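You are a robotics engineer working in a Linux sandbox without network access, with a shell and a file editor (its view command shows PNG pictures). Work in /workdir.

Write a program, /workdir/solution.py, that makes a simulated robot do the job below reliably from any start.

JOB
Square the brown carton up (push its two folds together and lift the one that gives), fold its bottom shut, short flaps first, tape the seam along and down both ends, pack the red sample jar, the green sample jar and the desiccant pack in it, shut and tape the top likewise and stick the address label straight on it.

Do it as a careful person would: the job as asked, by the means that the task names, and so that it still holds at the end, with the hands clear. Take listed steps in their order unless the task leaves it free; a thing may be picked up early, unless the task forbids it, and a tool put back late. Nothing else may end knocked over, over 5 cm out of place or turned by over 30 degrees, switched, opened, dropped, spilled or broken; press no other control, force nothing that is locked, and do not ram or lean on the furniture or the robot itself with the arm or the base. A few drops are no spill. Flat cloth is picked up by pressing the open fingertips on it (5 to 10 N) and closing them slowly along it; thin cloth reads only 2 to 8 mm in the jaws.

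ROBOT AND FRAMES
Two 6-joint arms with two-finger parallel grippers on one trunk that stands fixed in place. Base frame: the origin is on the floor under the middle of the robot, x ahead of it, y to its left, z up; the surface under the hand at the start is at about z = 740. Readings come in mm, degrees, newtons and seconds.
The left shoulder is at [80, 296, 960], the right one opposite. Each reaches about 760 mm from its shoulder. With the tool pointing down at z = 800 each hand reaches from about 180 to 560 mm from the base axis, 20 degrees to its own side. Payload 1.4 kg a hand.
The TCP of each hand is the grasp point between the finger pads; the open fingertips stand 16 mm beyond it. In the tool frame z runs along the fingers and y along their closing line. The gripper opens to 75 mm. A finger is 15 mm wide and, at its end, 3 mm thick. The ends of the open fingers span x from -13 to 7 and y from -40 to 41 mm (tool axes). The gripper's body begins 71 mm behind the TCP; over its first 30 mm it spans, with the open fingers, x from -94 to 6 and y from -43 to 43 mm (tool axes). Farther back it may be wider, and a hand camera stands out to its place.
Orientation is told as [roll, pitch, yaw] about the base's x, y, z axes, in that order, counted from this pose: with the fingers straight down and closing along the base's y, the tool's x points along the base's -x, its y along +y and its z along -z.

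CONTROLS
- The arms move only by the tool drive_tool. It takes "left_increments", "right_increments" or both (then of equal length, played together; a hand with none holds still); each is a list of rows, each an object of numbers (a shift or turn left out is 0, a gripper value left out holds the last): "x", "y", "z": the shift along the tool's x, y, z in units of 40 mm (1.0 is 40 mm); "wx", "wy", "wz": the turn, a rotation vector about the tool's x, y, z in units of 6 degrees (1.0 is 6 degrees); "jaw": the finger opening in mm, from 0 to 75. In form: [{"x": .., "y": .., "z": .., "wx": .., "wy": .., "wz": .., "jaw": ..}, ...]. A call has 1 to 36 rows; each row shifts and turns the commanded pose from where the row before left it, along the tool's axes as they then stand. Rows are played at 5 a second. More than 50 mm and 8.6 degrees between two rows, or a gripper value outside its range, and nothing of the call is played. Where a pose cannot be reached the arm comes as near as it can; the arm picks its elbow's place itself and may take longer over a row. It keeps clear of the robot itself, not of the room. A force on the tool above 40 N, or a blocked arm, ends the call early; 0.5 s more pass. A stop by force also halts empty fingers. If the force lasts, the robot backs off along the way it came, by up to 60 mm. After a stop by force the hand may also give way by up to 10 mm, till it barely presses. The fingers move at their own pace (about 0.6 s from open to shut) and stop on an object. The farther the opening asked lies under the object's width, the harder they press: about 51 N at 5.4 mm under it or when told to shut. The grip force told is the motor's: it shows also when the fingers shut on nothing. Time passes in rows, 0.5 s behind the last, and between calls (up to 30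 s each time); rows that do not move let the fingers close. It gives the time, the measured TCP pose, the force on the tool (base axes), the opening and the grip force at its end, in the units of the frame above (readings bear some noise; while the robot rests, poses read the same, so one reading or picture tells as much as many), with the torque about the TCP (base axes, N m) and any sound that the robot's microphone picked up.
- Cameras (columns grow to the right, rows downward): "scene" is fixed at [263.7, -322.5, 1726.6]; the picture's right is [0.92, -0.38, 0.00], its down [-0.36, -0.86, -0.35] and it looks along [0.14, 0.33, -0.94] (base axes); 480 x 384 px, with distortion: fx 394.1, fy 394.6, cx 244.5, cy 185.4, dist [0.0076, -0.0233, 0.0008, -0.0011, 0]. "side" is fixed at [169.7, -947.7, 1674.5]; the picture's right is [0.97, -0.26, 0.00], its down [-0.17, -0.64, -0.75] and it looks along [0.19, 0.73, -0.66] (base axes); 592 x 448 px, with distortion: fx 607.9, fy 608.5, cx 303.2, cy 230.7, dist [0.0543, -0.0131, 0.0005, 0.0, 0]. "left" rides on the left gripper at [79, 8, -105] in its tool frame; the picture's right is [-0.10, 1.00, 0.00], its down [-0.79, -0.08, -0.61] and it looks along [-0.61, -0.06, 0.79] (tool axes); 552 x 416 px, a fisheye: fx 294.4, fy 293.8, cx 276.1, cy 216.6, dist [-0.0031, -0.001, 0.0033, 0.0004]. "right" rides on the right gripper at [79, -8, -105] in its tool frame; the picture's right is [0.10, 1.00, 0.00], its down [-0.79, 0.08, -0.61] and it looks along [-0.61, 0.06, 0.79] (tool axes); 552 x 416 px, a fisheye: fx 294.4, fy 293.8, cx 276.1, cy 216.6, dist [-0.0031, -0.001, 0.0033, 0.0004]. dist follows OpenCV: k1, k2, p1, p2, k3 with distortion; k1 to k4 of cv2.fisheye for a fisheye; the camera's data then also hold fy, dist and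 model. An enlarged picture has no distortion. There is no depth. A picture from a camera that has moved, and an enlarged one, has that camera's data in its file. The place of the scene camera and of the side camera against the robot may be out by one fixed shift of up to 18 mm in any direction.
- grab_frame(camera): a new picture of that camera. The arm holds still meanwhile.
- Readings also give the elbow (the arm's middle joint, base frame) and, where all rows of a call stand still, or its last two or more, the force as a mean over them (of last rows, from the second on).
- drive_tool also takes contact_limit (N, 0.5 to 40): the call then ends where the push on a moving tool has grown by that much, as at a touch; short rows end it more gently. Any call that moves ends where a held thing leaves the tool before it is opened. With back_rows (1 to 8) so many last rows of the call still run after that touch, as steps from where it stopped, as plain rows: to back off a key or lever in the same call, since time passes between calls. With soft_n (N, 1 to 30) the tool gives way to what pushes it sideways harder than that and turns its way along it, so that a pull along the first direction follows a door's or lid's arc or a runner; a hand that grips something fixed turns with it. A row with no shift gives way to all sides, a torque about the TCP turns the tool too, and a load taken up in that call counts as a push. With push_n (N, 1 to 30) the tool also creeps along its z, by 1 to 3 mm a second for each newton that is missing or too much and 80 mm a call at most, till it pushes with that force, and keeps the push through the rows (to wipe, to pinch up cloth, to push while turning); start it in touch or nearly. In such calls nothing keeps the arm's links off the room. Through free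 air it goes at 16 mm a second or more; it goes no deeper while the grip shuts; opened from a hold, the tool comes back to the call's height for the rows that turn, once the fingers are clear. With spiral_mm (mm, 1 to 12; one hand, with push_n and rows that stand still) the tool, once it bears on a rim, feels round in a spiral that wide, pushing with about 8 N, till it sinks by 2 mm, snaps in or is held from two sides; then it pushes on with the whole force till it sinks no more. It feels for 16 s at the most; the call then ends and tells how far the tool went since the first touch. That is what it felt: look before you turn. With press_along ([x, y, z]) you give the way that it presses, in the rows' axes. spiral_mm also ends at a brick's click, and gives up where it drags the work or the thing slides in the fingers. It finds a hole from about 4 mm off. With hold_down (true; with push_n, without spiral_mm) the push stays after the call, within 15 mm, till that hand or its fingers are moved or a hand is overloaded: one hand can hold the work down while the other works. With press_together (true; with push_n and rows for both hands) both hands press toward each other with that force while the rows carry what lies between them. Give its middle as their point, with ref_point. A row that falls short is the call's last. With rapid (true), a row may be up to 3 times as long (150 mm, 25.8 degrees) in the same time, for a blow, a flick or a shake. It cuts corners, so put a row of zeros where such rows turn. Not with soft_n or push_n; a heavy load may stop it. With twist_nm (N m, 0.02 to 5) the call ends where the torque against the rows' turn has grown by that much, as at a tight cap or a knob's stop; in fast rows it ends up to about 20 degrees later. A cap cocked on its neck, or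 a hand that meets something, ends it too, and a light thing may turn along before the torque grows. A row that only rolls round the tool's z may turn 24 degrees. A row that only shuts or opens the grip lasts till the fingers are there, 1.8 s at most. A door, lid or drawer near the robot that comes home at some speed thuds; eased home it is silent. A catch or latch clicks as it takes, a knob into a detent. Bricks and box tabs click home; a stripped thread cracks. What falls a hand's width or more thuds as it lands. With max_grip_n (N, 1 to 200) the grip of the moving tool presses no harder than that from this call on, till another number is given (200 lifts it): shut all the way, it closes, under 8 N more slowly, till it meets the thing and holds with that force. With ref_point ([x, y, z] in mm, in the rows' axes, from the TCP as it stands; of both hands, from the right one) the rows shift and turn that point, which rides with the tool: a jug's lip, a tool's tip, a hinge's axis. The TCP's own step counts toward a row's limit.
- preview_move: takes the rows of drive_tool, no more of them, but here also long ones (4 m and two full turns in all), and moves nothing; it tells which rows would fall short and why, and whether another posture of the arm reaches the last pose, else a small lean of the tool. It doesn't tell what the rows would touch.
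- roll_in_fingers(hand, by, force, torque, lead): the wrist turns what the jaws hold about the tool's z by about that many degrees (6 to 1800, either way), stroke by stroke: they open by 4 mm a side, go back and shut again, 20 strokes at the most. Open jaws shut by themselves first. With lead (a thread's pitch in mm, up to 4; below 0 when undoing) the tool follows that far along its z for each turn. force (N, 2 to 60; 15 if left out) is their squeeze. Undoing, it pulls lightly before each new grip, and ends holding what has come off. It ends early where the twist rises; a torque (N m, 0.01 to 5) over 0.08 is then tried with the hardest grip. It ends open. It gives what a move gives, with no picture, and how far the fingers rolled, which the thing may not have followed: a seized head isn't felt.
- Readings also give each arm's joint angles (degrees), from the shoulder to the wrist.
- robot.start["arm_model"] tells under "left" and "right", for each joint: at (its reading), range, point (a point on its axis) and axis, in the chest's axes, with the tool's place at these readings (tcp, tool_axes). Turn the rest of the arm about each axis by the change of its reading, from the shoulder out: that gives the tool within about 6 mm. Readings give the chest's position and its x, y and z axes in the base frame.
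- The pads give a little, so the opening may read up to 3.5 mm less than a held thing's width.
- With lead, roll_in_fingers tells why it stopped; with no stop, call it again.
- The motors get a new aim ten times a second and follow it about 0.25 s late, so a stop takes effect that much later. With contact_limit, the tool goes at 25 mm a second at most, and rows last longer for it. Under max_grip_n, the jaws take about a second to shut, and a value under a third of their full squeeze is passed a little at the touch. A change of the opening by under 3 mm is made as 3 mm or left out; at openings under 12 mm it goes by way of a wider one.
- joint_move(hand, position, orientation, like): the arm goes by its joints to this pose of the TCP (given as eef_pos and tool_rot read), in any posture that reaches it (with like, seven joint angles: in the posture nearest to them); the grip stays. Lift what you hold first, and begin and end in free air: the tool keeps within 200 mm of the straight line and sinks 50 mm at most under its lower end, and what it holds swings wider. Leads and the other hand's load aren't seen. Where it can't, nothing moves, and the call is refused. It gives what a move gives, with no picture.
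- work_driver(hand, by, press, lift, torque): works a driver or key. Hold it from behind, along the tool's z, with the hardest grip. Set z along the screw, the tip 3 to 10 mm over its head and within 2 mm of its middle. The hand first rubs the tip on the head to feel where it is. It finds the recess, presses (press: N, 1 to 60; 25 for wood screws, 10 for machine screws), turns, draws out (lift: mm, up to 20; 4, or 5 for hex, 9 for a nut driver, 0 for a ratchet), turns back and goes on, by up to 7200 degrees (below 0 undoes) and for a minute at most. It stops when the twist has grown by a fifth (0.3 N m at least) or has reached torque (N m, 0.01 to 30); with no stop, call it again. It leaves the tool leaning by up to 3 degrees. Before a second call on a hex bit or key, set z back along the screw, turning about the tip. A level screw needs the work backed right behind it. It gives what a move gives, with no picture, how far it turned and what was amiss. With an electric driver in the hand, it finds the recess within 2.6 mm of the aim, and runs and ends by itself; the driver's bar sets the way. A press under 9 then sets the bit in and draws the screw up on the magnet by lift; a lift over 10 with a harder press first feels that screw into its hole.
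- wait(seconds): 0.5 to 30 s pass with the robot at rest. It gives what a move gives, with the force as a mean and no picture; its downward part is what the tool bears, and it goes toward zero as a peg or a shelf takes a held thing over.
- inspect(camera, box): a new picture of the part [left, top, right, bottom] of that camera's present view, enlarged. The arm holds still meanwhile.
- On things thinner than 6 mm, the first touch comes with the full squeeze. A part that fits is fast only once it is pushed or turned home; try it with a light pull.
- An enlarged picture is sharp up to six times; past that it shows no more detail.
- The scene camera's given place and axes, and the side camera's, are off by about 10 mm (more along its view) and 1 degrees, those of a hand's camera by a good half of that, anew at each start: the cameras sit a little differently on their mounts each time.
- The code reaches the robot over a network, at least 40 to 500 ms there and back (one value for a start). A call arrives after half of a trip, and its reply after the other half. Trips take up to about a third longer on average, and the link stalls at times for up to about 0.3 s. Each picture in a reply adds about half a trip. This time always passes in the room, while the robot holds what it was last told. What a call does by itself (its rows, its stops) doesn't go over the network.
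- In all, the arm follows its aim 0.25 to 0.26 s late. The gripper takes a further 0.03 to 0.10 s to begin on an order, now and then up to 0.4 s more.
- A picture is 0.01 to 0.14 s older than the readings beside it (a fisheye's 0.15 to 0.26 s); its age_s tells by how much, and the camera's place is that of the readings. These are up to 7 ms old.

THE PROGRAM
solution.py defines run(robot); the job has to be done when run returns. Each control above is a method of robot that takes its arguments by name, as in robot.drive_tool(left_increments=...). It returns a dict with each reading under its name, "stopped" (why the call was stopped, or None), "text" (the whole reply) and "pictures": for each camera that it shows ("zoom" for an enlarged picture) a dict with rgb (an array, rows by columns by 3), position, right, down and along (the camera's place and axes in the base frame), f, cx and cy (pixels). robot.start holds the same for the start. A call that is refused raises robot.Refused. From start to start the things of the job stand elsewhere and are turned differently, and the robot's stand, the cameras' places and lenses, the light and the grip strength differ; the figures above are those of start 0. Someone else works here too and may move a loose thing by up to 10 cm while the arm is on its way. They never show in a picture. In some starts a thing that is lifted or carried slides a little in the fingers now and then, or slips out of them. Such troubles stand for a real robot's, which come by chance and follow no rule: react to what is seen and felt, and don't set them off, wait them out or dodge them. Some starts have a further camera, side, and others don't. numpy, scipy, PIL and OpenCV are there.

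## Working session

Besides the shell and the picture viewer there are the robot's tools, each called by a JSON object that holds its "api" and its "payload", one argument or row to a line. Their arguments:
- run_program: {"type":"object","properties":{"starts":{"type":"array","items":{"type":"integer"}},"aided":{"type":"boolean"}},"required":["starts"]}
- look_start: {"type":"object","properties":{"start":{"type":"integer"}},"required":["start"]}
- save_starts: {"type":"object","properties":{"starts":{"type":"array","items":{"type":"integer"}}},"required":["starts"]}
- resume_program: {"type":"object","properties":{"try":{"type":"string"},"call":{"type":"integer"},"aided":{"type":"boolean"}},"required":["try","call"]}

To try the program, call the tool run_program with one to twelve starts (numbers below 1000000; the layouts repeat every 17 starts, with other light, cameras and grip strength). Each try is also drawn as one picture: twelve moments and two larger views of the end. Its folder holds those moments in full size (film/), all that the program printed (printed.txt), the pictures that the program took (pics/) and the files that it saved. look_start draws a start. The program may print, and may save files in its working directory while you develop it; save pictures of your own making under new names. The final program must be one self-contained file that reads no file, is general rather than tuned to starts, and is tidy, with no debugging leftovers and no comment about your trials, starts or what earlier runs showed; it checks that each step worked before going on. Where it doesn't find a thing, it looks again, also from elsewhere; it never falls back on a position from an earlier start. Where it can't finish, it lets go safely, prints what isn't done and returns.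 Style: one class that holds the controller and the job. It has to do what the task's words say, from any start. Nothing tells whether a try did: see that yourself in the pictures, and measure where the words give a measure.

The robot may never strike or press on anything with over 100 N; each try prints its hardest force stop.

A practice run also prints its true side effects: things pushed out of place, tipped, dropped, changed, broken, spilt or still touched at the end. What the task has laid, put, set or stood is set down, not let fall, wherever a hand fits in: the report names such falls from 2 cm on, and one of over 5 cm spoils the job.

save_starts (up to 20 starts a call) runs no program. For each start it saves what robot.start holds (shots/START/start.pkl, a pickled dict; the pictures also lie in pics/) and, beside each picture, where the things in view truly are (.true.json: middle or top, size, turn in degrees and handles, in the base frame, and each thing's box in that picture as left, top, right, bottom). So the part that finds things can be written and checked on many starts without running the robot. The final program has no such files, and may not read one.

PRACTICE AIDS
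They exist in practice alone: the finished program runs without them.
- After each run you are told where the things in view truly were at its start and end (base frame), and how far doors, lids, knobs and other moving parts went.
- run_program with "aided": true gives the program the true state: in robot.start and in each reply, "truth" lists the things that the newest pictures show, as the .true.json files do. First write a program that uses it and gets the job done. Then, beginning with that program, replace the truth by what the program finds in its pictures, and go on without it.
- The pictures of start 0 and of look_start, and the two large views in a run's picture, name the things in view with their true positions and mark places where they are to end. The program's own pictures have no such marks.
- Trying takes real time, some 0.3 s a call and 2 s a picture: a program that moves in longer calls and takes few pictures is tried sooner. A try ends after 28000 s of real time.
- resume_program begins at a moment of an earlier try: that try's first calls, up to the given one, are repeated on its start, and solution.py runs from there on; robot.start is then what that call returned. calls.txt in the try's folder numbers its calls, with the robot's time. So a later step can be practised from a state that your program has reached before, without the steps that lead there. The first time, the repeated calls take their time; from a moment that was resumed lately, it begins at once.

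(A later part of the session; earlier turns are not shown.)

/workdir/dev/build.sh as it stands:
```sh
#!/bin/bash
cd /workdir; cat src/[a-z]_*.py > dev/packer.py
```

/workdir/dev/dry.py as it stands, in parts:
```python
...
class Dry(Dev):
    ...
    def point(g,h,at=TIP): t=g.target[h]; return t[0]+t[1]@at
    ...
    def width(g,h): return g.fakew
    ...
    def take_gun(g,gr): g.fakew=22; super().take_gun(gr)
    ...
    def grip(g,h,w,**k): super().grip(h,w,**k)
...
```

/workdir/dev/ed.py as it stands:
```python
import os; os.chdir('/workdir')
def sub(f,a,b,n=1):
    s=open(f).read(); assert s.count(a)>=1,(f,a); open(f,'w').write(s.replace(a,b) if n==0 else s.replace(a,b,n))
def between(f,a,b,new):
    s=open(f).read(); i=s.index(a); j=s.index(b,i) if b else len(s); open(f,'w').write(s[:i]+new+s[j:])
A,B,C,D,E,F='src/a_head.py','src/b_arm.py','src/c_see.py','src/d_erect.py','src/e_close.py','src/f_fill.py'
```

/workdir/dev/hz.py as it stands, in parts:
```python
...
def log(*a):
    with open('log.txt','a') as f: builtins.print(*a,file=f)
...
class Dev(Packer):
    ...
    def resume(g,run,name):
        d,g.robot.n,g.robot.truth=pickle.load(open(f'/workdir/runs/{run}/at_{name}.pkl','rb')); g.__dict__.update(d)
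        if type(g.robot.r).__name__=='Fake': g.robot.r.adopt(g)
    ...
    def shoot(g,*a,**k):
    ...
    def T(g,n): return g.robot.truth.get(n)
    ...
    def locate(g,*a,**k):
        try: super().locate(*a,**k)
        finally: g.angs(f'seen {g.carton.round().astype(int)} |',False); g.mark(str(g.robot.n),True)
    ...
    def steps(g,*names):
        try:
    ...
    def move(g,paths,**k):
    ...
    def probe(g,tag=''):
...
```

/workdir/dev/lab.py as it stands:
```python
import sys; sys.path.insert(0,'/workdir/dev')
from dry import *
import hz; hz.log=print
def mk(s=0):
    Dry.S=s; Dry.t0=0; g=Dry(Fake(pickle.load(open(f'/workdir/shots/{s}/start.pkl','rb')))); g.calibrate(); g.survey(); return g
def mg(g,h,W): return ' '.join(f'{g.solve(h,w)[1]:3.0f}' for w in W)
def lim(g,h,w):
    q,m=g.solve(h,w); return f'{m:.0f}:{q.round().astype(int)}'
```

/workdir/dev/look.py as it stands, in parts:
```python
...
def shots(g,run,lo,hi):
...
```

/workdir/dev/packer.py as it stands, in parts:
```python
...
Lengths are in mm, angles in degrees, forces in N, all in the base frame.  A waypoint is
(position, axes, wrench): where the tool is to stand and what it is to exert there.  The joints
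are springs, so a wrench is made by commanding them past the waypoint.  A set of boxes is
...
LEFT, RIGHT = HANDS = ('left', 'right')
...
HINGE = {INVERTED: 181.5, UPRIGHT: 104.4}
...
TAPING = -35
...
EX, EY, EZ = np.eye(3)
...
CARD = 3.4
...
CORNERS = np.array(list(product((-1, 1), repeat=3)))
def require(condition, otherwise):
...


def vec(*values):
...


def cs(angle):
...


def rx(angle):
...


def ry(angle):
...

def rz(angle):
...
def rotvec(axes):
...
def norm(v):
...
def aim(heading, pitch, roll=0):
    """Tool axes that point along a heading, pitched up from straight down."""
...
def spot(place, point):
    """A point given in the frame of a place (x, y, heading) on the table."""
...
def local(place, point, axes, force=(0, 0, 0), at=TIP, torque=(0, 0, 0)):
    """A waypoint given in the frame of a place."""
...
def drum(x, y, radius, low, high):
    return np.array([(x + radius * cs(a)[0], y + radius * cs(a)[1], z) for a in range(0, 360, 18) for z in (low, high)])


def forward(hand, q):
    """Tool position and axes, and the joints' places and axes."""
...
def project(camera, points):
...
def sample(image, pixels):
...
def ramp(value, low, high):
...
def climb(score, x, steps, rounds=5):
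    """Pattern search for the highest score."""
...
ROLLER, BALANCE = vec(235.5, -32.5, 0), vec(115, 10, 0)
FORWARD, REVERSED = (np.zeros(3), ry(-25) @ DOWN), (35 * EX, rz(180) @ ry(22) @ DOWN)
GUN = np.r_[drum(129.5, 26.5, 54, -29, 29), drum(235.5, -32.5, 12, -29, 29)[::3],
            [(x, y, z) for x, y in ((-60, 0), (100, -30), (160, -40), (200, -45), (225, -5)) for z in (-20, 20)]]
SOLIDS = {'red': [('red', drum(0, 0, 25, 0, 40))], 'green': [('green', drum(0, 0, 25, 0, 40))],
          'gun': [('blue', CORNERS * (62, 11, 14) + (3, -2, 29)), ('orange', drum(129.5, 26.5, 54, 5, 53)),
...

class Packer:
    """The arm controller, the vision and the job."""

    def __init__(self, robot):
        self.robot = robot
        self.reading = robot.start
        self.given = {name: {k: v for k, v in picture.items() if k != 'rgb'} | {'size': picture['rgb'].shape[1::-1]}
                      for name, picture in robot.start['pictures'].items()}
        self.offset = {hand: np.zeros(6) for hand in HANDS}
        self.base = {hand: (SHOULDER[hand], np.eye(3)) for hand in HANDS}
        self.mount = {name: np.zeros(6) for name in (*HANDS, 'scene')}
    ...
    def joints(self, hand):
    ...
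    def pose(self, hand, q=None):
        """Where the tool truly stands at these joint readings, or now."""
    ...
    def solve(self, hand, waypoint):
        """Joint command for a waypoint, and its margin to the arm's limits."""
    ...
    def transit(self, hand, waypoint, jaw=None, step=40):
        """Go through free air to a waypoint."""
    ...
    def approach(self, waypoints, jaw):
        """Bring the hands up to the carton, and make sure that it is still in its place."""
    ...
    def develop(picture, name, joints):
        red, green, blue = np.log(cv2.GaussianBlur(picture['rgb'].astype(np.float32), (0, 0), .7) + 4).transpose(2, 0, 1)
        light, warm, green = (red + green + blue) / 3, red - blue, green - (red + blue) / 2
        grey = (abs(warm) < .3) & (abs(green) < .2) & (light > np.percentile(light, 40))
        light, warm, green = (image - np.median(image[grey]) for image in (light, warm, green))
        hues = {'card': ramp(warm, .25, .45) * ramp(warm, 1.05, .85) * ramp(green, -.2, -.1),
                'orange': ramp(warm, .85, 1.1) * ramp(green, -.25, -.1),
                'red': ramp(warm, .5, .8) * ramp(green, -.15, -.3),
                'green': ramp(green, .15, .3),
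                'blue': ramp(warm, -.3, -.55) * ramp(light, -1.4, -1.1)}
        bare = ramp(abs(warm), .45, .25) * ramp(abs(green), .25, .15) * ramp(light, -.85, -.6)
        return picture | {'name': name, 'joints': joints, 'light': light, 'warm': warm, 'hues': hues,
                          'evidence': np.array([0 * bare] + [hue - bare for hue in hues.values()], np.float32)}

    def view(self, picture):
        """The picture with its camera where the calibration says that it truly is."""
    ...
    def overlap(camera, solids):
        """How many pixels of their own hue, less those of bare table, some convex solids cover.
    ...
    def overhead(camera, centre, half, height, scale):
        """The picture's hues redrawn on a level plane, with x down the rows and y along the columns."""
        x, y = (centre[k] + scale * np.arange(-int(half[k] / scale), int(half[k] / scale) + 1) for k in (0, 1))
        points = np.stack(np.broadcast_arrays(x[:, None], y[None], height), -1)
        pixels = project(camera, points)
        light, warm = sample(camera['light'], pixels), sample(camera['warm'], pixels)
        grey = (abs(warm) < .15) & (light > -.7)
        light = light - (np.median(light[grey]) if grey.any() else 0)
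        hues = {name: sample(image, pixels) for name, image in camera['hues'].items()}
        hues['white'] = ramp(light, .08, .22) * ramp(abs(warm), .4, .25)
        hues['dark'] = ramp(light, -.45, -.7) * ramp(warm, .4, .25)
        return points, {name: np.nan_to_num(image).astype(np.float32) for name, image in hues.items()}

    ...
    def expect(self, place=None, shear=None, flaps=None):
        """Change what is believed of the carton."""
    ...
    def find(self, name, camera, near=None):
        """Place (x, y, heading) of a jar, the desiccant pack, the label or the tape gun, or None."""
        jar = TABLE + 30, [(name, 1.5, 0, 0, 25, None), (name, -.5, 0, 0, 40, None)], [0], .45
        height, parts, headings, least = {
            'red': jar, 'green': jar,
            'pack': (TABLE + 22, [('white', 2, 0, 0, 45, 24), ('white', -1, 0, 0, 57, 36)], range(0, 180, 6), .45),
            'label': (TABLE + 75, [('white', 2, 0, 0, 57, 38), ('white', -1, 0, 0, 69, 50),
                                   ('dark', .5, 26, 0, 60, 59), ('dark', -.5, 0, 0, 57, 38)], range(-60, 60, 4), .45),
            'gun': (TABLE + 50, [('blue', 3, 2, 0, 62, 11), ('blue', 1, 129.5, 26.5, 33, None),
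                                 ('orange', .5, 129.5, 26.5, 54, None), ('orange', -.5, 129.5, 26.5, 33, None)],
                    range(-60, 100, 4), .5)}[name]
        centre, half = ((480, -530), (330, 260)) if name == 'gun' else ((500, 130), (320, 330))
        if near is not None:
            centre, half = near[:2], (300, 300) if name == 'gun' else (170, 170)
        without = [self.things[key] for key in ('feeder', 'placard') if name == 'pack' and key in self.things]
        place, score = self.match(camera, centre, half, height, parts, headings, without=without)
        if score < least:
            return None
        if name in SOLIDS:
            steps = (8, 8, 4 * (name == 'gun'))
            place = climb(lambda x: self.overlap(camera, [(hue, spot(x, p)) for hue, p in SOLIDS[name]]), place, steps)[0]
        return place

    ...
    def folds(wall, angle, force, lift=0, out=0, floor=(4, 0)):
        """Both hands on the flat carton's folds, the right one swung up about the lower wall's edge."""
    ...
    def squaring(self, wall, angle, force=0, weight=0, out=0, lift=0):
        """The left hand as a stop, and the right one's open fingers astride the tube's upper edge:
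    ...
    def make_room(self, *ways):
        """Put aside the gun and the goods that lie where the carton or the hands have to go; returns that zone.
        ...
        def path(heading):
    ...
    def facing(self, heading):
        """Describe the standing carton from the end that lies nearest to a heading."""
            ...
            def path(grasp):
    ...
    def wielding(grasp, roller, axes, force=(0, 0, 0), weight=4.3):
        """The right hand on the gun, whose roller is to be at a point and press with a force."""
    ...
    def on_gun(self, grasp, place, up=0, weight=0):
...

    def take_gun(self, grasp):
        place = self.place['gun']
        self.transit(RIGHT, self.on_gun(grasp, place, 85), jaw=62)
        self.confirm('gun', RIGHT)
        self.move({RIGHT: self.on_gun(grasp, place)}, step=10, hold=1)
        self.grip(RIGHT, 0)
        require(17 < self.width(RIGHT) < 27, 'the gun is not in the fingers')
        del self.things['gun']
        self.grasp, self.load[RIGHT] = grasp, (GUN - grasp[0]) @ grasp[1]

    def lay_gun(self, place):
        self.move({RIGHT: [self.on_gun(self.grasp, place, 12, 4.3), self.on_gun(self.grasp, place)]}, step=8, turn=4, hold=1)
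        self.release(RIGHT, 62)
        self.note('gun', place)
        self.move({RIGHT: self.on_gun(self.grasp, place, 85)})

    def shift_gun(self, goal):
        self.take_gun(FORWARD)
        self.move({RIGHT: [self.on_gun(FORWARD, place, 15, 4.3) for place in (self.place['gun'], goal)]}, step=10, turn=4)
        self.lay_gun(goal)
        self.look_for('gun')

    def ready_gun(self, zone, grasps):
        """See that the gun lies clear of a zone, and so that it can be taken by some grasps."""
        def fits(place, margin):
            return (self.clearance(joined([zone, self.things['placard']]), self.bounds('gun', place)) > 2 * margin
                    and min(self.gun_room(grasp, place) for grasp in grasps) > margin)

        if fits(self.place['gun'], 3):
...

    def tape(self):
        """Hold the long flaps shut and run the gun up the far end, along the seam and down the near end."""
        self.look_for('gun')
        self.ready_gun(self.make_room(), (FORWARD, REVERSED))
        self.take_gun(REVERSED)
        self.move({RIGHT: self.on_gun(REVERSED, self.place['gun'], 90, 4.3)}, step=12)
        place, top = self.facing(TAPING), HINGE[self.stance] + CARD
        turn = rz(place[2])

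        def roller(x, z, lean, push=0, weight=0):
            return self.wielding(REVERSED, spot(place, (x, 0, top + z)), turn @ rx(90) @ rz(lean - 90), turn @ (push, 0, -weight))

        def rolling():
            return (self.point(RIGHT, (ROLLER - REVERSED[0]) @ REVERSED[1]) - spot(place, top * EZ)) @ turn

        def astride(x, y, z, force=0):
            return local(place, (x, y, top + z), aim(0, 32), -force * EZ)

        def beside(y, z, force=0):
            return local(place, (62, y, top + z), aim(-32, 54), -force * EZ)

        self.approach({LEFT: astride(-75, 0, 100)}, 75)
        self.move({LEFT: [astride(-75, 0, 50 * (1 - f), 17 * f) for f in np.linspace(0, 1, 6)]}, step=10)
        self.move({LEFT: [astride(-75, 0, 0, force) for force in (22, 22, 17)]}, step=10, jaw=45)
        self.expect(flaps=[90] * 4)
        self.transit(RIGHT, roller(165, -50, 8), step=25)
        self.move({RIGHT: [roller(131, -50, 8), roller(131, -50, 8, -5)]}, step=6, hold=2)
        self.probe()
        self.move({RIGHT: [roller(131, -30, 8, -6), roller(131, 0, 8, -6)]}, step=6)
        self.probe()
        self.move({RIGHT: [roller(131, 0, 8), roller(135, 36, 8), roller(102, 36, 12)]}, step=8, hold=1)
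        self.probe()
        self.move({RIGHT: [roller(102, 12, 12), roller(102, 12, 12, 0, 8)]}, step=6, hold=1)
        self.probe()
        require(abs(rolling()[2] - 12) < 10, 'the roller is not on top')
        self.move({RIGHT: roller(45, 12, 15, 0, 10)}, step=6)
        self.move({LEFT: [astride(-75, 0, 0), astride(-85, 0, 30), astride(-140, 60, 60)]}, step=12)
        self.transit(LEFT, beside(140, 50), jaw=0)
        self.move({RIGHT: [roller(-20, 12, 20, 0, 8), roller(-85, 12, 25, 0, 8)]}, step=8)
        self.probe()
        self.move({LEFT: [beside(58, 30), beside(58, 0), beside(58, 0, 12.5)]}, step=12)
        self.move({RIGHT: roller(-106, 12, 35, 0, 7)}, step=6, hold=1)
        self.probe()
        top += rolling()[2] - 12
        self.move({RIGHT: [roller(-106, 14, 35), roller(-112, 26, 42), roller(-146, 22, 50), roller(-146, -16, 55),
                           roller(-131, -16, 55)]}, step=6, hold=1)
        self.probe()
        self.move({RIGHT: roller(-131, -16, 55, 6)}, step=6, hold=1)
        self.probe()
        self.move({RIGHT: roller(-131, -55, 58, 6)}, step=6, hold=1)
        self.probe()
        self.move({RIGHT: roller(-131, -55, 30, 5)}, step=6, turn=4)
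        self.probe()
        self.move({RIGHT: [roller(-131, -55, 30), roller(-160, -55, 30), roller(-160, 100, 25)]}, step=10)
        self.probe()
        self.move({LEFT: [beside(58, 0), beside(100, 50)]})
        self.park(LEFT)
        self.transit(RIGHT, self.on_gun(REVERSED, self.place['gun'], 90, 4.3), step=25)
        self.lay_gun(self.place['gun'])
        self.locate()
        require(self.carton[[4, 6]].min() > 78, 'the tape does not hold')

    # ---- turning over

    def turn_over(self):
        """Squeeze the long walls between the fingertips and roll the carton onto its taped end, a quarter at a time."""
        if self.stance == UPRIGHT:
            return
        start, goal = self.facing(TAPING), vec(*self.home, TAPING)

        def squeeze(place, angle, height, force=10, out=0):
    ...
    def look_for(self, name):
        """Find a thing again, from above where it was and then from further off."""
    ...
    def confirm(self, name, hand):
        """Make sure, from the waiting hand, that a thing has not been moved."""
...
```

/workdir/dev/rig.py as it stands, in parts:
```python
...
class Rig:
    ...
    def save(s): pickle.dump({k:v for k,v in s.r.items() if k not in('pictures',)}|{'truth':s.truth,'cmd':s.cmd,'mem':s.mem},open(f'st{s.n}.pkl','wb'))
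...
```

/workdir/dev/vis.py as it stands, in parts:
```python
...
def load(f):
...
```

View /tmp/m.png

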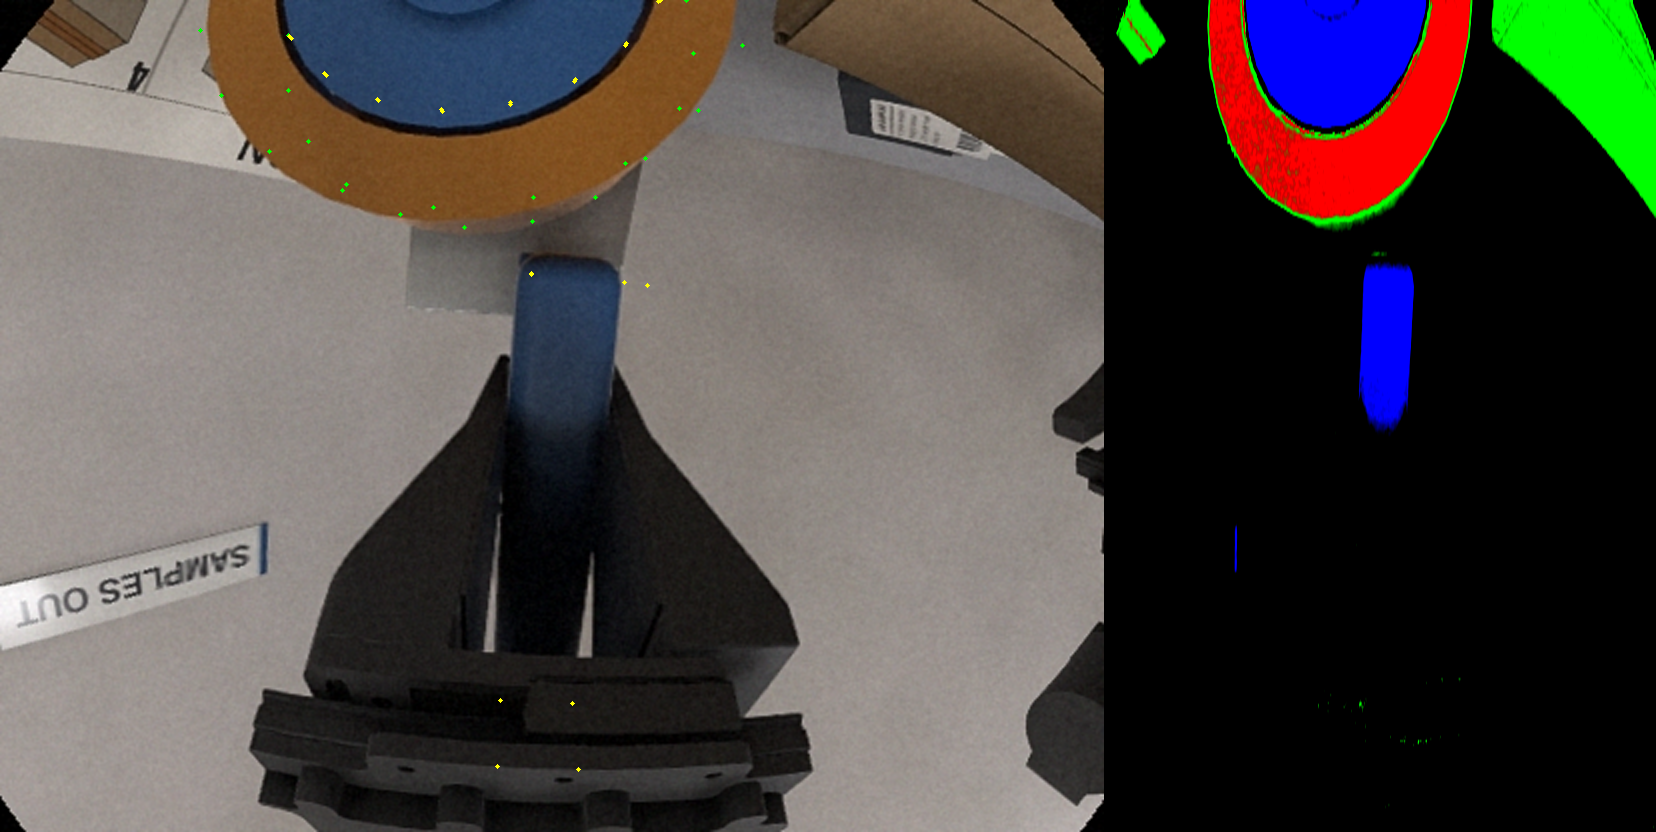

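```bash
cd /workdir; cat > /tmp/t.py <<'E'
import sys; sys.path.insert(0,'/workdir/dev')
from hz import *
from lab import mk
import json,glob
from PIL import Image
from scipy.optimize import least_squares
g=mk(0); g.resume('069_start0','pre')
S=pickle.load(open('/workdir/runs/069_start0/shots.pkl','rb'))
print([(n,p['name']) for n,p,T in S], g.place['gun'])
cams=[Packer.view(g,g.develop(p,p['name'],p['joints'])) for n,p,T in S if p['name']=='right']
def edges(cam,c,z,kind,r0):
    out=[]
    for a in range(0,360,6):
        r=np.arange(r0-7,r0+7,.1); P=np.c_[c[0]+r*cs(a)[0],c[1]+r*cs(a)[1],0*r+z]; px=project(cam,P)
        rgb=np.stack([sample(cam['rgb'][...,k].astype(float),px) for k in range(3)],1)
        if not np.isfinite(rgb).all(): continue
        s={'blue':-(rgb[:,2]-rgb[:,0]*.3),'ring':rgb[:,0],'roll':rgb[:,2]-rgb[:,0]}[kind]
        from scipy.ndimage import gaussian_filter1d as gf
        d=gf(s,4,order=1); k=d.argmax()
        if d[k]>.5: out.append(px[k])
    return np.array(out)
def ray_hit(cam,px,z):
    P=np.tile(vec(*spot(g.place['gun'],(129.5,26.5,0))[:2],z),(len(px),1))
    for _ in range(8):
        f=project(cam,P); J=np.stack([project(cam,P+e)-f for e in (EX,EY)],-1); P[:,:2]+=np.linalg.solve(J,(px-f)[...,None])[...,0]
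    return P
for cam in cams:
  print('eye',cam['position'])
  for kind,z,r0 in(('blue',794.5,36),('ring',793.5,38),('roll',793,54)):
    c=spot(g.place['gun'],(129.5,26.5,0))[:2]
    for it in range(3):
        P=ray_hit(cam,edges(cam,c,z,kind,r0),z)
        s=least_squares(lambda x:norm(P[:,:2]-x[:2])-x[2],[*c,r0],loss='cauchy',f_scale=.3); c=s.x[:2]
    print(kind,len(P),np.round(((vec(*c,740)-spot(g.place['gun'],(0,0,0)))@rz(g.place['gun'][2]))[:2],2),round(s.x[2],2),round(np.median(abs(s.fun)),2))
Image.fromarray(np.hstack([c['rgb'] for c in cams])).save('/tmp/m.png')
E
python3 /tmp/t.py
```

```text
[(202, 'right'), (204, 'right'), (209, 'left')] [ 354.5 -640.    23. ]
eye [ 321.3 -508.5 1031.1]
blue 60 [127.4  27. ] 35.14 0.13
ring 60 [127.9  26.4] 37.1 0.12
roll 60 [128.1  26.3] 52.97 0.17
eye [ 412.9 -606.   983.8]
blue 46 [126.2  26. ] 35.24 0.07
ring 46 [126.5  26.1] 37.05 0.05
roll 42 [126.7  26.1] 52.96 0.1
```

View /tmp/m.png

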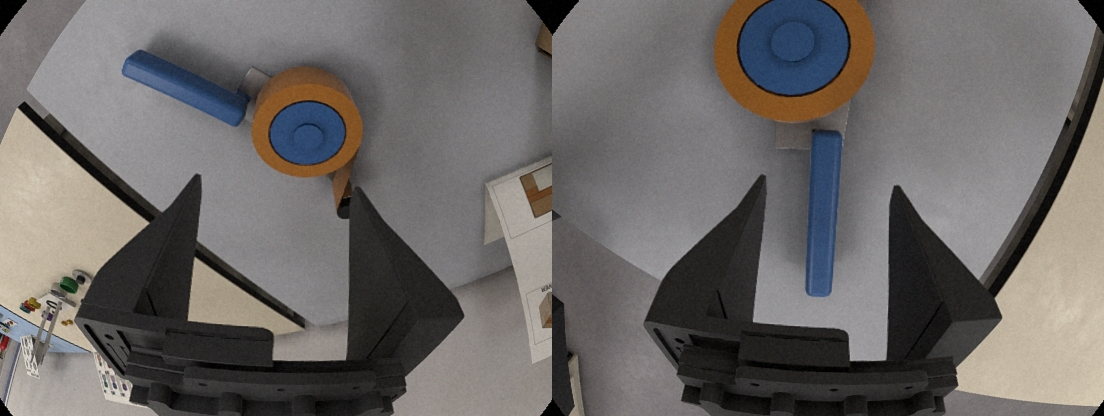

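```bash
cd /workdir; python3 - <<'E'
import sys; sys.path.insert(0,'dev')
from ed import *
between(A,"SOLIDS = {","\n\nclass Packer","""ROLL = [('orange', drum(128, 26.5, 53, 5, 53)), ('dark', drum(128, 26.5, 37, 53, 54)),
        ('blue', drum(128, 26.5, 35.2, 54, 54.5))]
SOLIDS = {'red': [('red', drum(0, 0, 25, 0, 40))], 'green': [('green', drum(0, 0, 25, 0, 40))],
          'gun': [('blue', CORNERS * (62, 11, 14) + (3, -2, 29)), *ROLL]}
""")
sub(A,"for a in range(0, 360, 18) for z in (low, high)])","for a in range(0, 360, 12) for z in (low, high)])")
sub(A,"GUN = np.r_[drum(129.5, 26.5, 54, -29, 29), drum(235.5, -32.5, 12, -29, 29)[::3],","GUN = np.r_[drum(128, 26.5, 54, -29, 29)[::3], drum(235.5, -32.5, 12, -29, 29)[::5],")
sub(C,"""                'blue': ramp(warm, -.3, -.55) * ramp(light, -1.4, -1.1)}""","""                'blue': ramp(warm, -.3, -.55) * ramp(light, -1.4, -1.1),
                'dark': ramp(light, -1.1, -1.4)}""")
sub(C,"        hues['dark'] = ramp(light, -.45, -.7)","        hues['grey'] = ramp(light, -.45, -.7)")
sub(C,"('dark', .5, 26, 0, 60, 59), ('dark', -.5, 0, 0, 57, 38)]","('grey', .5, 26, 0, 60, 59), ('grey', -.5, 0, 0, 57, 38)]")
E
bash dev/build.sh
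cat > /tmp/t.py <<'E'
import sys; sys.path.insert(0,'/workdir/dev')
from hz import *
from lab import mk
import json,glob
from PIL import Image, ImageDraw
g=mk(0); g.resume('069_start0','pre')
j=json.load(open('/workdir/runs/069_start0/pics/263_right.json'))
pic=j|{'rgb':np.array(Image.open('/workdir/runs/069_start0/pics/263_right.png').convert('RGB'))}
pic['dist']=np.array(pic['dist'])
cam=Packer.view(g,g.develop(pic,RIGHT,g.joints(RIGHT)))
p,R=g.pose(RIGHT,g.joints(RIGHT))
def grasp(x): return REVERSED[0]+(x[0],x[1],x[3] if len(x)>3 else 0), ry(x[2])@REVERSED[1]
def W(pts,grasp): return p+((pts-29*EZ-grasp[0])@grasp[1])@R.T
def score(x): return g.overlap(cam,[(h,W(P,grasp(x))) for h,P in ROLL])
for x0 in((0,0,0),(8,0,6),(-8,3,-6)):
    t=time.time(); x,s=climb(score,x0,(6,3,4)); print(np.round(x,2),s,time.time()-t,(W(ROLLER+29*EZ,grasp(x))-W(ROLLER+29*EZ,REVERSED))@rz(g.carton[2]))
for z in(-4,0,4):
    x,s=climb(lambda x:score([*x,z]),(0,0,0),(6,3,4)); print(z,np.round(x,2),s,(W(ROLLER+29*EZ,grasp([*x,z]))-W(ROLLER+29*EZ,REVERSED))@rz(g.carton[2]))
x,s=climb(score,(0,0,0),(6,3,4))
im=cv2.resize(pic['rgb'],None,fx=2,fy=2,interpolation=cv2.INTER_CUBIC)
for hue,pts in SOLIDS['gun']:
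    for u in project(cam,W(pts,grasp(x))): cv2.circle(im,tuple(((u+.5)*2).astype(int)),2,(255,255,0) if hue=='blue' else (0,255,0),-1)
Image.fromarray(im[:450]).save('/tmp/m.png')
E
python3 /tmp/t.py
```

```text
Traceback (most recent call last):
  File "<stdin>", line 3, in <module>
  File "/workdir/dev/ed.py", line 5, in between
    s=open(f).read(); i=s.index(a); j=s.index(b,i) if b else len(s); open(f,'w').write(s[:i]+new+s[j:])
                                      ~~~~~~~^^^^^
ValueError: substring not found
Traceback (most recent call last):
  File "/tmp/t.py", line 16, in <module>
    t=time.time(); x,s=climb(score,x0,(6,3,4)); print(np.round(x,2),s,time.time()-t,(W(ROLLER+29*EZ,grasp(x))-W(ROLLER+29*EZ,REVERSED))@rz(g.carton[2]))
                       ~~~~~^^^^^^^^^^^^^^^^^^
  File "/workdir/dev/packer.py", line 252, in climb
    x, best = vec(*x), score(x)
                       ~~~~~^^^
  File "/tmp/t.py", line 14, in score
    def score(x): return g.overlap(cam,[(h,W(P,grasp(x))) for h,P in ROLL])
                                                                     ^^^^
NameError: name 'ROLL' is not defined. Did you mean: 'ROLLER'?
```

View /tmp/m.png

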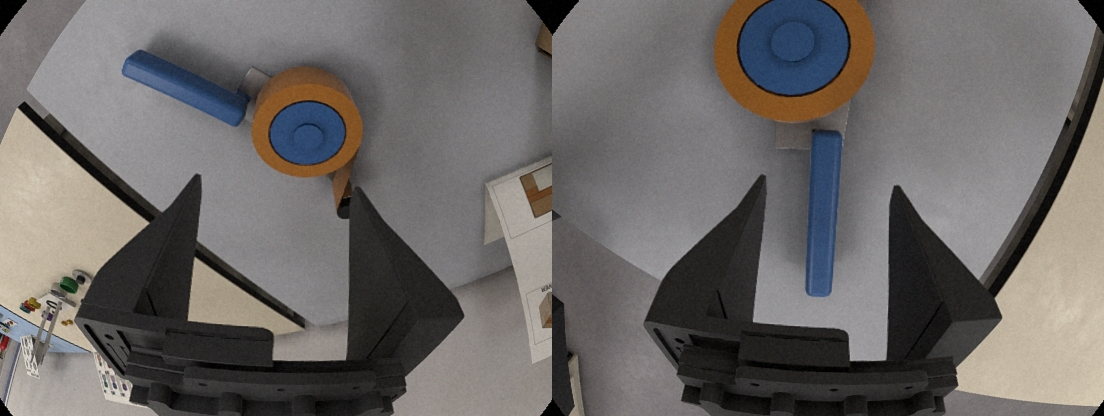

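```bash
cd /workdir; python3 - <<'E'
import sys; sys.path.insert(0,'dev')
from ed import *
between(A,"SOLIDS = {",None,"""ROLL = [('orange', drum(128, 26.5, 53, 5, 53)), ('dark', drum(128, 26.5, 37, 53, 54)),
        ('blue', drum(128, 26.5, 35.2, 54, 54.5))]
SOLIDS = {'red': [('red', drum(0, 0, 25, 0, 40))], 'green': [('green', drum(0, 0, 25, 0, 40))],
          'gun': [('blue', CORNERS * (62, 11, 14) + (3, -2, 29)), *ROLL]}
""")
sub(A,"for a in range(0, 360, 18) for z in (low, high)])","for a in range(0, 360, 12) for z in (low, high)])")
sub(A,"GUN = np.r_[drum(129.5, 26.5, 54, -29, 29), drum(235.5, -32.5, 12, -29, 29)[::3],","GUN = np.r_[drum(128, 26.5, 54, -29, 29), drum(235.5, -32.5, 12, -29, 29)[::5],")
sub(C,"""                'blue': ramp(warm, -.3, -.55) * ramp(light, -1.4, -1.1)}""","""                'blue': ramp(warm, -.3, -.55) * ramp(light, -1.4, -1.1),
                'dark': ramp(light, -1.1, -1.4)}""")
sub(C,"        hues['dark'] = ramp(light, -.45, -.7)","        hues['grey'] = ramp(light, -.45, -.7)")
sub(C,"('dark', .5, 26, 0, 60, 59), ('dark', -.5, 0, 0, 57, 38)]","('grey', .5, 26, 0, 60, 59), ('grey', -.5, 0, 0, 57, 38)]")
E
bash dev/build.sh; python3 /tmp/t.py
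```

```text
[ 3.  -1.1 -4. ] 19943.315042709582 0.01431131362915039 [ 0.8 13.8  3.4]
[ 3.1 -0.8 -3. ] 19894.87055139785 0.018908977508544922 [ 0.4 10.4  3.3]
[ 3.2 -1.3 -4.2] 19950.507487254275 0.019682645797729492 [ 0.9 14.7  3.8]
-4 [ 4.5 -1.1 -6.5] 19089.91313635191 [ 0.6 18.3  5.2]
0 [ 3.  -1.1 -4. ] 19943.315042709582 [ 0.8 13.8  3.4]
4 [ 1.9 -1.1 -0.5] 20640.415501498966 [0.9 5.8 2. ]
```

```bash
cd /workdir; cat > /tmp/t.py <<'E'
import sys; sys.path.insert(0,'/workdir/dev')
from hz import *
from lab import mk
import json,glob
from PIL import Image, ImageDraw
g=mk(0); g.resume('069_start0','pre')
j=json.load(open('/workdir/runs/069_start0/pics/263_right.json'))
pic=j|{'rgb':np.array(Image.open('/workdir/runs/069_start0/pics/263_right.png').convert('RGB'))}
pic['dist']=np.array(pic['dist'])
cam=Packer.view(g,g.develop(pic,RIGHT,g.joints(RIGHT)))
p,R=g.pose(RIGHT,g.joints(RIGHT))
PV=vec(105,26,25)
def grasp(x): return PV+x[:3]+ry(x[3])@(REVERSED[0]-PV), ry(x[3])@REVERSED[1]
def W(pts,grasp): return p+((pts-29*EZ-grasp[0])@grasp[1])@R.T
def score(x): return g.overlap(cam,[(h,W(P,grasp(vec(*x)))) for h,P in ROLL])
for x0 in((0,0,0,0),(8,0,5,6),(-8,3,-5,-6)):
    t=time.time(); x,s=climb(score,x0,(6,3,6,4)); print(np.round(x,2),s,time.time()-t,grasp(x)[0],[(W(P+29*EZ,grasp(x))-W(P+29*EZ,REVERSED))@rz(g.carton[2]) for P in(ROLLER,vec(93.5,18,0),0)])
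for th in range(-8,12,2):
    x,s=climb(lambda x:score([*x,th]),(0,0,0),(6,3,4),6); print(th,np.round(x,2),s,(W(ROLLER+29*EZ,grasp(vec(*x,th)))-W(ROLLER+29*EZ,REVERSED))@rz(g.carton[2]))
x,s=climb(score,(0,0,0,0),(6,3,6,4))
im=cv2.resize(pic['rgb'],None,fx=2,fy=2,interpolation=cv2.INTER_CUBIC)
for hue,pts in SOLIDS['gun']:
    for u in project(cam,W(pts,grasp(x))): cv2.circle(im,tuple(((u+.5)*2).astype(int)),2,(255,255,0) if hue=='blue' else (0,255,0),-1)
Image.fromarray(im[:450]).save('/tmp/m.png')
E
python3 /tmp/t.py
```

```text
[ 1.9 -1.3  6.4  4.2] 21463.156030356302 0.03478670120239258 [35.2 -1.3 11.6] [array([ 1.3, -3.3,  0.1]), array([ 1.4,  7.3, -0.4]), array([ 1.5, 14.2, -0.7])]
[ 2.  -1.3  6.5  5.2] 21477.234221311053 0.02402019500732422 [35.  -1.3 13. ] [array([ 1.3, -5.4, -0.1]), array([ 1.5,  7.6, -0.9]), array([ 1.6, 16.1, -1.3])]
[ 1.8 -1.3  6.6  3. ] 21380.317311997875 0.054712533950805664 [35.5 -1.3 10.3] [array([ 1.3, -0.2,  0.4]), array([1.3, 7.3, 0.2]), array([ 1.4, 12.2, -0. ])]
-8 [ 0.  -1.8  9. ] 19166.926822371897 [ 1.2 26.9  5.9]
-6 [ 0.4 -1.7  8.4] 19724.66679719102 [ 1.2 21.8  4.5]
-4 [ 0.4 -1.7  9.5] 20049.462870175834 [ 1.4 18.5  3.1]
-2 [ 1.1 -1.6  7.8] 20607.648985205567 [ 1.4 12.3  2.4]
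0 [ 1.5 -1.6  7. ] 20969.09083234344 [1.4 7.  1.6]
2 [ 1.7 -1.5  7.1] 21277.626001341385 [1.4 2.6 0.8]
4 [ 1.9 -1.6  7.2] 21453.549175752443 [ 1.6 -1.8  0.2]
6 [ 2.2 -1.4  6.8] 21466.42182490579 [ 1.4 -6.8 -0.1]
8 [ 2.2 -1.4  6.4] 21452.7223810961 [  1.4 -11.8  -0.6]
10 [ 2.6 -1.5  6.6] 21402.03470236226 [  1.5 -16.1  -0.5]
```

View /tmp/m.png

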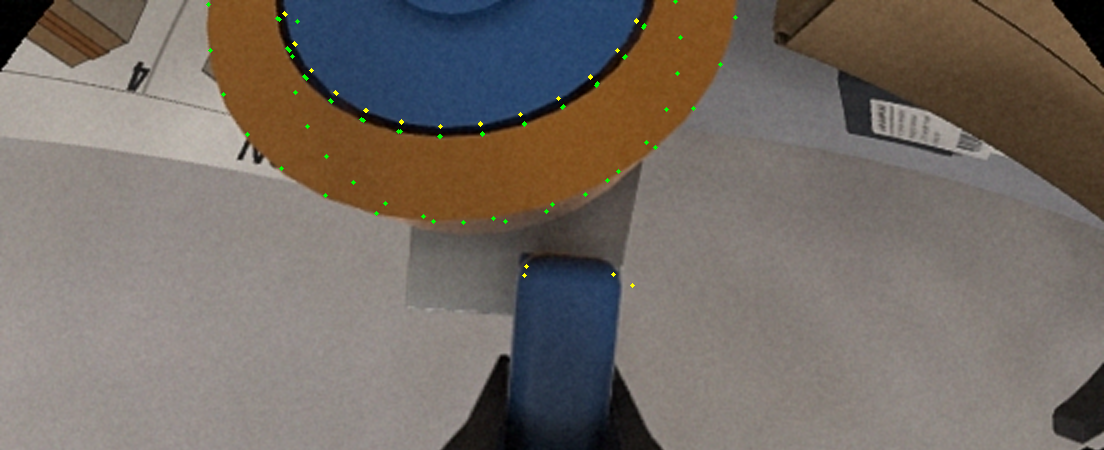

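```bash
cd /workdir; cat > /tmp/t.py <<'E'
import sys; sys.path.insert(0,'/workdir/dev')
from hz import *
from lab import mk
g=mk(0); g.resume('069_start0','pre')
def off(h,w):
    q=g.solve(h,w)[0]; q0=g.solve(h,(*w[:2],np.zeros(6)))[0]; a,b=forward(h,q),forward(h,q0)
    return f'{norm(a[0]-b[0]):.0f} mm {norm(rotvec(a[1].T@b[1])):.1f} deg dq={q-q0}'
place=g.facing(TAPING); top=HINGE[g.stance]+CARD
for f in(17,22): print('astride',f,off(LEFT,local(place,(-75,0,top),aim(0,32),-f*EZ)))
print('FAIL beside',off(LEFT,local(place,(62,58,top),aim(-32,54),-12.5*EZ)))
print('FAIL 041',off(LEFT,local(vec(418,-124,-38),(40,55,top),aim(-55,55),-17*EZ)))
wall=vec(445,-120,0)
for h,w in g.folds(wall,0,25,20).items(): print('open',h,off(h,w))
for h,w in g.folds(wall,0,29,20).items(): print('open29',h,off(h,w))
print('lock',off(RIGHT,g.squaring(wall,88,2,18)[RIGHT]))
E
python3 /tmp/t.py; grep -n "13" runs/042_start0/solution.py | cut -c1-250; grep -h -i "blocked" runs/*/log.txt | sort | uniq -c | cut -c1-150; cat dev/dry.py
```

```text
astride 17 108 mm 20.9 deg dq=[ 0.   6.5  4.6  9.8 -1.5 -0. ]
astride 22 137 mm 27.1 deg dq=[ 0.   8.5  5.9 12.7 -2.  -0. ]
FAIL beside 131 mm 22.6 deg dq=[ 0.   6.   4.  12.4  3.2 -0. ]
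FAIL 041 136 mm 24.6 deg dq=[ 0.   7.4  4.7 10.7  9.6 -0.1]
open left 113 mm 23.7 deg dq=[  7.1   0.4  -2.5 -11.3 -15.8   4.3]
open right 138 mm 30.4 deg dq=[  6.9   0.9   1.8   9.5 -27.5   6.3]
open29 left 132 mm 28.0 deg dq=[  8.2   0.3  -3.  -13.4 -18.6   5. ]
open29 right 159 mm 35.2 deg dq=[  8.    1.1   2.1  11.  -31.9   7.3]
lock 58 mm 10.2 deg dq=[ 0.6  4.8  2.9 -4.5  9.7 -1.2]
5:    c,a,zt=A(418,-124),-38,925.4; C=Rz(a); W=lambda *p:A(*c,zt)+C@A(*p); b=A(-8,13,-5)
10:            g.zoomat('side',W(x,0,z),130); t=T(g,'blue tape gun')
13:    g.move(left=[tp('left',W(40,55,30),RL),tp('left',W(40,55,0),RL),tp('left',W(40,55,0),RL,(0,0,-13))],step=12)
15:    g.move(right=[P(-110,18,40),P(-138,16,50),P(-138,-14,55),P(-131,-14,55,(2,0,0))],step=6); see(-120,-20)
16:    g.move(right=[P(-131,-14,55,(6,0,0)),P(-131,-55,58,(6,0,0))],step=6); see(-120,-20)
17:    g.move(right=P(-131,-55,40,(5,0,0)),step=6,turn=4); see(-120,-20)
18:    g.move(right=P(-131,-55,25,(5,0,0)),step=6,turn=4); see(-120,-20)
19:    g.move(right=[P(-131,-55,25),P(-160,-55,25)],step=8); see(-120,-20); angs(g)
      1 #226 STOP stopped in row 17 (left hand): the arm was blocked (hand on something outside); the commanded pose is now the measured one
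      1 FAILED RuntimeError('stopped in row 17 (left hand): the arm was blocked (hand on something outside); the commanded pose is now the measured on
      1 STOP stopped in row 19 (right hand): the arm was blocked (hand on something outside); the commanded pose is now the measured one
      1 STOP stopped in row 22 (left hand): the arm was blocked (hand on something outside); the commanded pose is now the measured one
      1 STOP stopped in row 7 (right hand): the arm was blocked (hand on something outside); the commanded pose is now the measured one
"python3 dry.py STARTS : runs solution.py on the kinematic stand-in, believing what is expected"
import sys,os,glob,json,importlib; sys.path[:0]=['/workdir/dev','/workdir']; os.makedirs('/tmp/dry',exist_ok=True); os.chdir('/tmp/dry')
import hz,packer
from hz import *
from fake import Fake
def layout(s):
    l={}
    for f in glob.glob(f'/workdir/shots/{s}/**/*.true.json',recursive=True):
        d=json.load(open(f)); l.update({t['name']:t for t in(d if isinstance(d,list) else d['things'])})
    P=lambda n,d=0:vec(*l[n]['centre'][:2],wrap(l[n]['yaw']+d)); a,b=(vec(*l['brown carton '+n]['centre']) for n in('left wall','back wall')) if 'brown carton' not in l else (0,0)
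    flat=moved(P('brown carton'),80,0,90) if 'brown carton' in l else moved((*a[:2],np.degrees(np.arctan2(*(a-b)[1::-1]))-90),0,-115)
    G=pickle.load(open('/workdir/dev/guns.pkl','rb'))
    return flat,dict(label=P('address label',90),red=P('red sample jar'),green=P('green sample jar'),pack=P('desiccant pack'),gun=G.get(s,vec(flat[0]-65,flat[1]-369,10)))
AP=int(os.environ.get('AP',12))
class Dry(Dev):
    S=0
    def calibrate(g):
        g.park(); g.carton=np.r_[layout(g.S)[0],2,0,0,0,0]; g.note_placard(g.carton)
    def survey(g):
        for n,p in layout(g.S)[1].items(): g.note(n,p)
        g.surveyed()
    def shoot(g,n,*a): return {'name':n}
    def view(g,p): return p
    def find(g,name,camera,near=None): return g.place[name]
    def locate(g,*a,**k): g.park(); g.rival=None; g.expect()
    def glance(g,*a): pass
    def angs(g,*a,**k): pass
    def st(g,*a): pass
    def mark(g,name,quiet=False):
        if name in('failed','tape2','label') or os.environ.get('V'): hz.log(f'== {name} call {g.robot.n} t={g.robot.t} cpu={time.process_time()-g.t0:.0f}')
    move=Packer.move
    def point(g,h,at=TIP): t=g.target[h]; return t[0]+t[1]@at
    def miss(g,h): return 0
    def width(g,h): return g.fakew
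    def pinch_card(g,h): g.grip(h,0)
    def carry(g,*a): g.fakew=48; hz.log(' carry',*a[:5]); super().carry(*a)
    def take_gun(g,gr): g.fakew=22; super().take_gun(gr)
    def shift_gun(g,p): hz.log(' gun',g.place['gun'],p); super().shift_gun(p)
    def probe(g): pass
    def play(g,paths,jaw=None):
        worst={}
        N=len(next(iter(paths.values()))); names=[n for n in g.things if n!='carton']
        if sys._getframe(1).f_code.co_name=='move':
            for i in range(0,N,2):
                B={h:g.body(h,q=(paths[h][i] if h in paths else g.command[h])-yielding(h,g.command[h],g.target[h][2])[1]) for h in HANDS}
                C=[g.body(h,q=paths[h][i] if h in paths else g.command[h]) for h in HANDS]
                for k,v in [('hla'[u]+'hla'[w],min(cdist(a[u],b[w]).min(initial=999) for a,b in(B.values(),C))-(7,-5,66)[u]-(7,-5,66)[w]-AP) for u in range(3) for w in range(3)]+[(h[0]+':'+n,v) for h in paths for n,v in zip(['self']+names,g.gaps(B[h],[g.things[n] for n in names])[1:])]: worst[k]=min(worst.get(k,99),round(v))
            f=sys._getframe(2); worst={k:v+AP*(':' not in k) for k,v in worst.items() if v<4 and not(f.f_code.co_name in('carry','take_gun','lay_gun') and k[2:] in(f.f_locals.get('name','gun'),))}
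            if worst: hz.log('  tight',f.f_code.co_name,f.f_lineno,worst)
        super().play(paths,jaw)
    def drag(g,p): hz.log(' drag',g.carton[:3],p); super().drag(p)
    def grip(g,h,w,**k): super().grip(h,w,**k)
if __name__=='__main__':
    hz.Dev=Dry; hz.log=lambda *a:print(*a); import solution
    for s in(range(17) if sys.argv[1]=='all' else map(int,sys.argv[1].split(','))):
        print('-- start',s,flush=True); Dry.S=s; Dry.t0=time.process_time(); solution.run(Fake(pickle.load(open(f'/workdir/shots/{s}/start.pkl','rb'))))
```

```bash
cd /workdir
python3 - <<'E'
import sys; sys.path.insert(0,'dev')
from ed import *
between(A,"ROLL = [",None,"""ROLL = [(hue, drum(128, 26.5, radius, z, z)) for hue, radius, z in (('orange', 53, 53), ('dark', 37, 54), ('blue', 35.2, 54.5))]
SOLIDS = {'red': [('red', drum(0, 0, 25, 0, 40))], 'green': [('green', drum(0, 0, 25, 0, 40))],
          'gun': [('blue', CORNERS * (62, 11, 14) + (3, -2, 29)), *ROLL]}
""")
between(E,"    def take_gun(self","    def lay_gun","""    def take_gun(self, grasp):
        place = self.place['gun']
        self.transit(RIGHT, self.on_gun(grasp, place, 85), jaw=62)
        self.confirm('gun', RIGHT)
        self.move({RIGHT: self.on_gun(grasp, place)}, step=10, hold=1)
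        self.grip(RIGHT, 0)
        require(17 < self.width(RIGHT) < 27, 'the gun is not in the fingers')
        del self.things['gun']
        pitch = rotvec(rz(-place[2]) @ self.pose(RIGHT)[1] @ grasp[1].T)[1]
        self.grasp, self.load[RIGHT] = (grasp[0], ry(pitch) @ grasp[1]), (GUN - grasp[0]) @ grasp[1]

    def sight_gun(self, lifted):
        \"\"\"See how the gun sits in the fingers: lying, how deep; lifted, how far it has rocked.\"\"\"
        camera, (shift, turn) = self.view(self.shoot(RIGHT)), self.grasp
        position, axes = self.pose(RIGHT, camera['joints'])

        def grasp(x):
            return shift + x * (1, 1, not lifted), ry(x[2] * lifted) @ turn

        def score(x):
            shift, turn = grasp(x)
            return self.overlap(camera, [(hue, position + (points - 29 * EZ - shift) @ turn @ axes.T) for hue, points in ROLL])

        x = climb(score, (0, 0, 0), (6, 3, 5))[0]
        self.grasp = grasp(x)
        require(norm(x) < 15, 'the gun has slid in the fingers')

""")
between(E,"    def tape(self","    # ---- turning over","""    def tape(self):
        \"\"\"Hold the long flaps shut and run the gun up the far end, along the seam and down the near end.\"\"\"
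        self.look_for('gun')
        self.ready_gun(self.make_room(), (FORWARD, REVERSED))
        place, top = self.facing(TAPING), HINGE[self.stance] + CARD
        turn = rz(place[2])

        def roller(x, z, lean, push=0, weight=0):
            return self.wielding(self.grasp, spot(place, (x, 0, top + z)), turn @ rx(90) @ rz(lean - 90), turn @ (push, 0, -weight))

        def rolling():
            return (self.point(RIGHT, (ROLLER - self.grasp[0]) @ self.grasp[1]) - spot(place, top * EZ)) @ turn

        def astride(x, y, z, force=0):
            return local(place, (x, y, top + z), aim(0, 32), -force * EZ)

        def beside(y, z, force=0):
            return local(place, (62, y, top + z), aim(-32, 54), -force * EZ)

        self.approach({LEFT: astride(-75, 0, 100)}, 75)
        self.move({LEFT: [astride(-75, 0, 50 * (1 - f), 17 * f) for f in np.linspace(0, 1, 6)]}, step=10)
        self.move({LEFT: [astride(-75, 0, 0, force) for force in (22, 22, 17)]}, step=10, jaw=45)
        self.expect(flaps=[90] * 4)
        self.take_gun(REVERSED)
        self.sight_gun(False)
        self.move({RIGHT: self.on_gun(self.grasp, self.place['gun'], 90, 4.3)}, step=12)
        self.transit(RIGHT, roller(165, -50, 8), step=25)
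        self.sight_gun(True)
        self.probe()
        self.move({RIGHT: [roller(131, -50, 8), roller(131, -50, 8, -5)]}, step=6, hold=2)
        self.move({RIGHT: [roller(131, -30, 8, -6), roller(131, 0, 8, -6)]}, step=6)
        self.move({RIGHT: [roller(131, 0, 8), roller(135, 36, 8), roller(102, 36, 12)]}, step=8, hold=1)
        self.move({RIGHT: [roller(102, 12, 12), roller(102, 12, 12, 0, 8)]}, step=6, hold=1)
        self.probe()
        require(abs(rolling()[2] - 12) < 10, 'the roller is not on top')
        self.move({RIGHT: roller(45, 12, 15, 0, 10)}, step=6)
        self.move({LEFT: [astride(-75, 0, 0), astride(-85, 0, 30), astride(-140, 60, 60)]}, step=12)
        self.transit(LEFT, beside(140, 50), jaw=0)
        self.move({RIGHT: [roller(-20, 12, 20, 0, 9), roller(-85, 12, 25, 0, 9)]}, step=8)
        self.probe()
        self.move({LEFT: [beside(58, 30), beside(58, 0), beside(58, 0, 10.5)]}, step=12)
        self.move({RIGHT: roller(-112, 12, 35, 0, 8)}, step=6, hold=1)
        self.probe()
        top += rolling()[2] - 12
        self.move({RIGHT: [roller(-106, 14, 35), roller(-112, 26, 42), roller(-146, 22, 50), roller(-146, -16, 55),
                           roller(-131, -16, 55)]}, step=6, hold=1)
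        self.probe()
        self.move({RIGHT: roller(-131, -16, 55, 6)}, step=6, hold=1)
        self.probe()
        self.move({RIGHT: roller(-131, -55, 58, 6)}, step=6, hold=1)
        self.probe()
        self.move({RIGHT: roller(-131, -55, 30, 5)}, step=6, turn=4)
        self.probe()
        self.move({RIGHT: [roller(-131, -55, 30), roller(-160, -55, 30), roller(-160, 100, 25)]}, step=10)
        self.probe()
        self.move({LEFT: [beside(58, 0), beside(100, 50)]})
        self.transit(RIGHT, self.on_gun(self.grasp, self.place['gun'], 90, 4.3), step=25)
        self.lay_gun(self.place['gun'])
        self.locate()

""")
sub(E,"self.move({RIGHT: [self.on_gun(FORWARD, place, 15, 4.3)","self.move({RIGHT: [self.on_gun(self.grasp, place, 15, 4.3)")
s=open('dev/hz.py').read()
s+='''    def sight_gun(g,lifted):
        a=g.grasp
        try: super().sight_gun(lifted)
        finally: log('   sight',lifted,g.grasp[0],rotvec(g.grasp[1]@REVERSED[1].T),'was',a[0],rotvec(a[1]@REVERSED[1].T))
'''
open('dev/hz.py','w').write(s)
sub('dev/dry.py',"    def probe(g): pass\n","    def probe(g): pass\n    def sight_gun(g,l): pass\n")
E
bash dev/build.sh
cat > solution.py <<'E'
import sys; sys.path.insert(0,'/workdir/dev')
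from hz import *
def run(robot):
    g=Dev(robot); g.resume('067_start0','200')
    g.steps('tape')
E
python3 dev/dry.py 0
```

```text
-- start 0
  tight tape 1468 {'al': 15}
```

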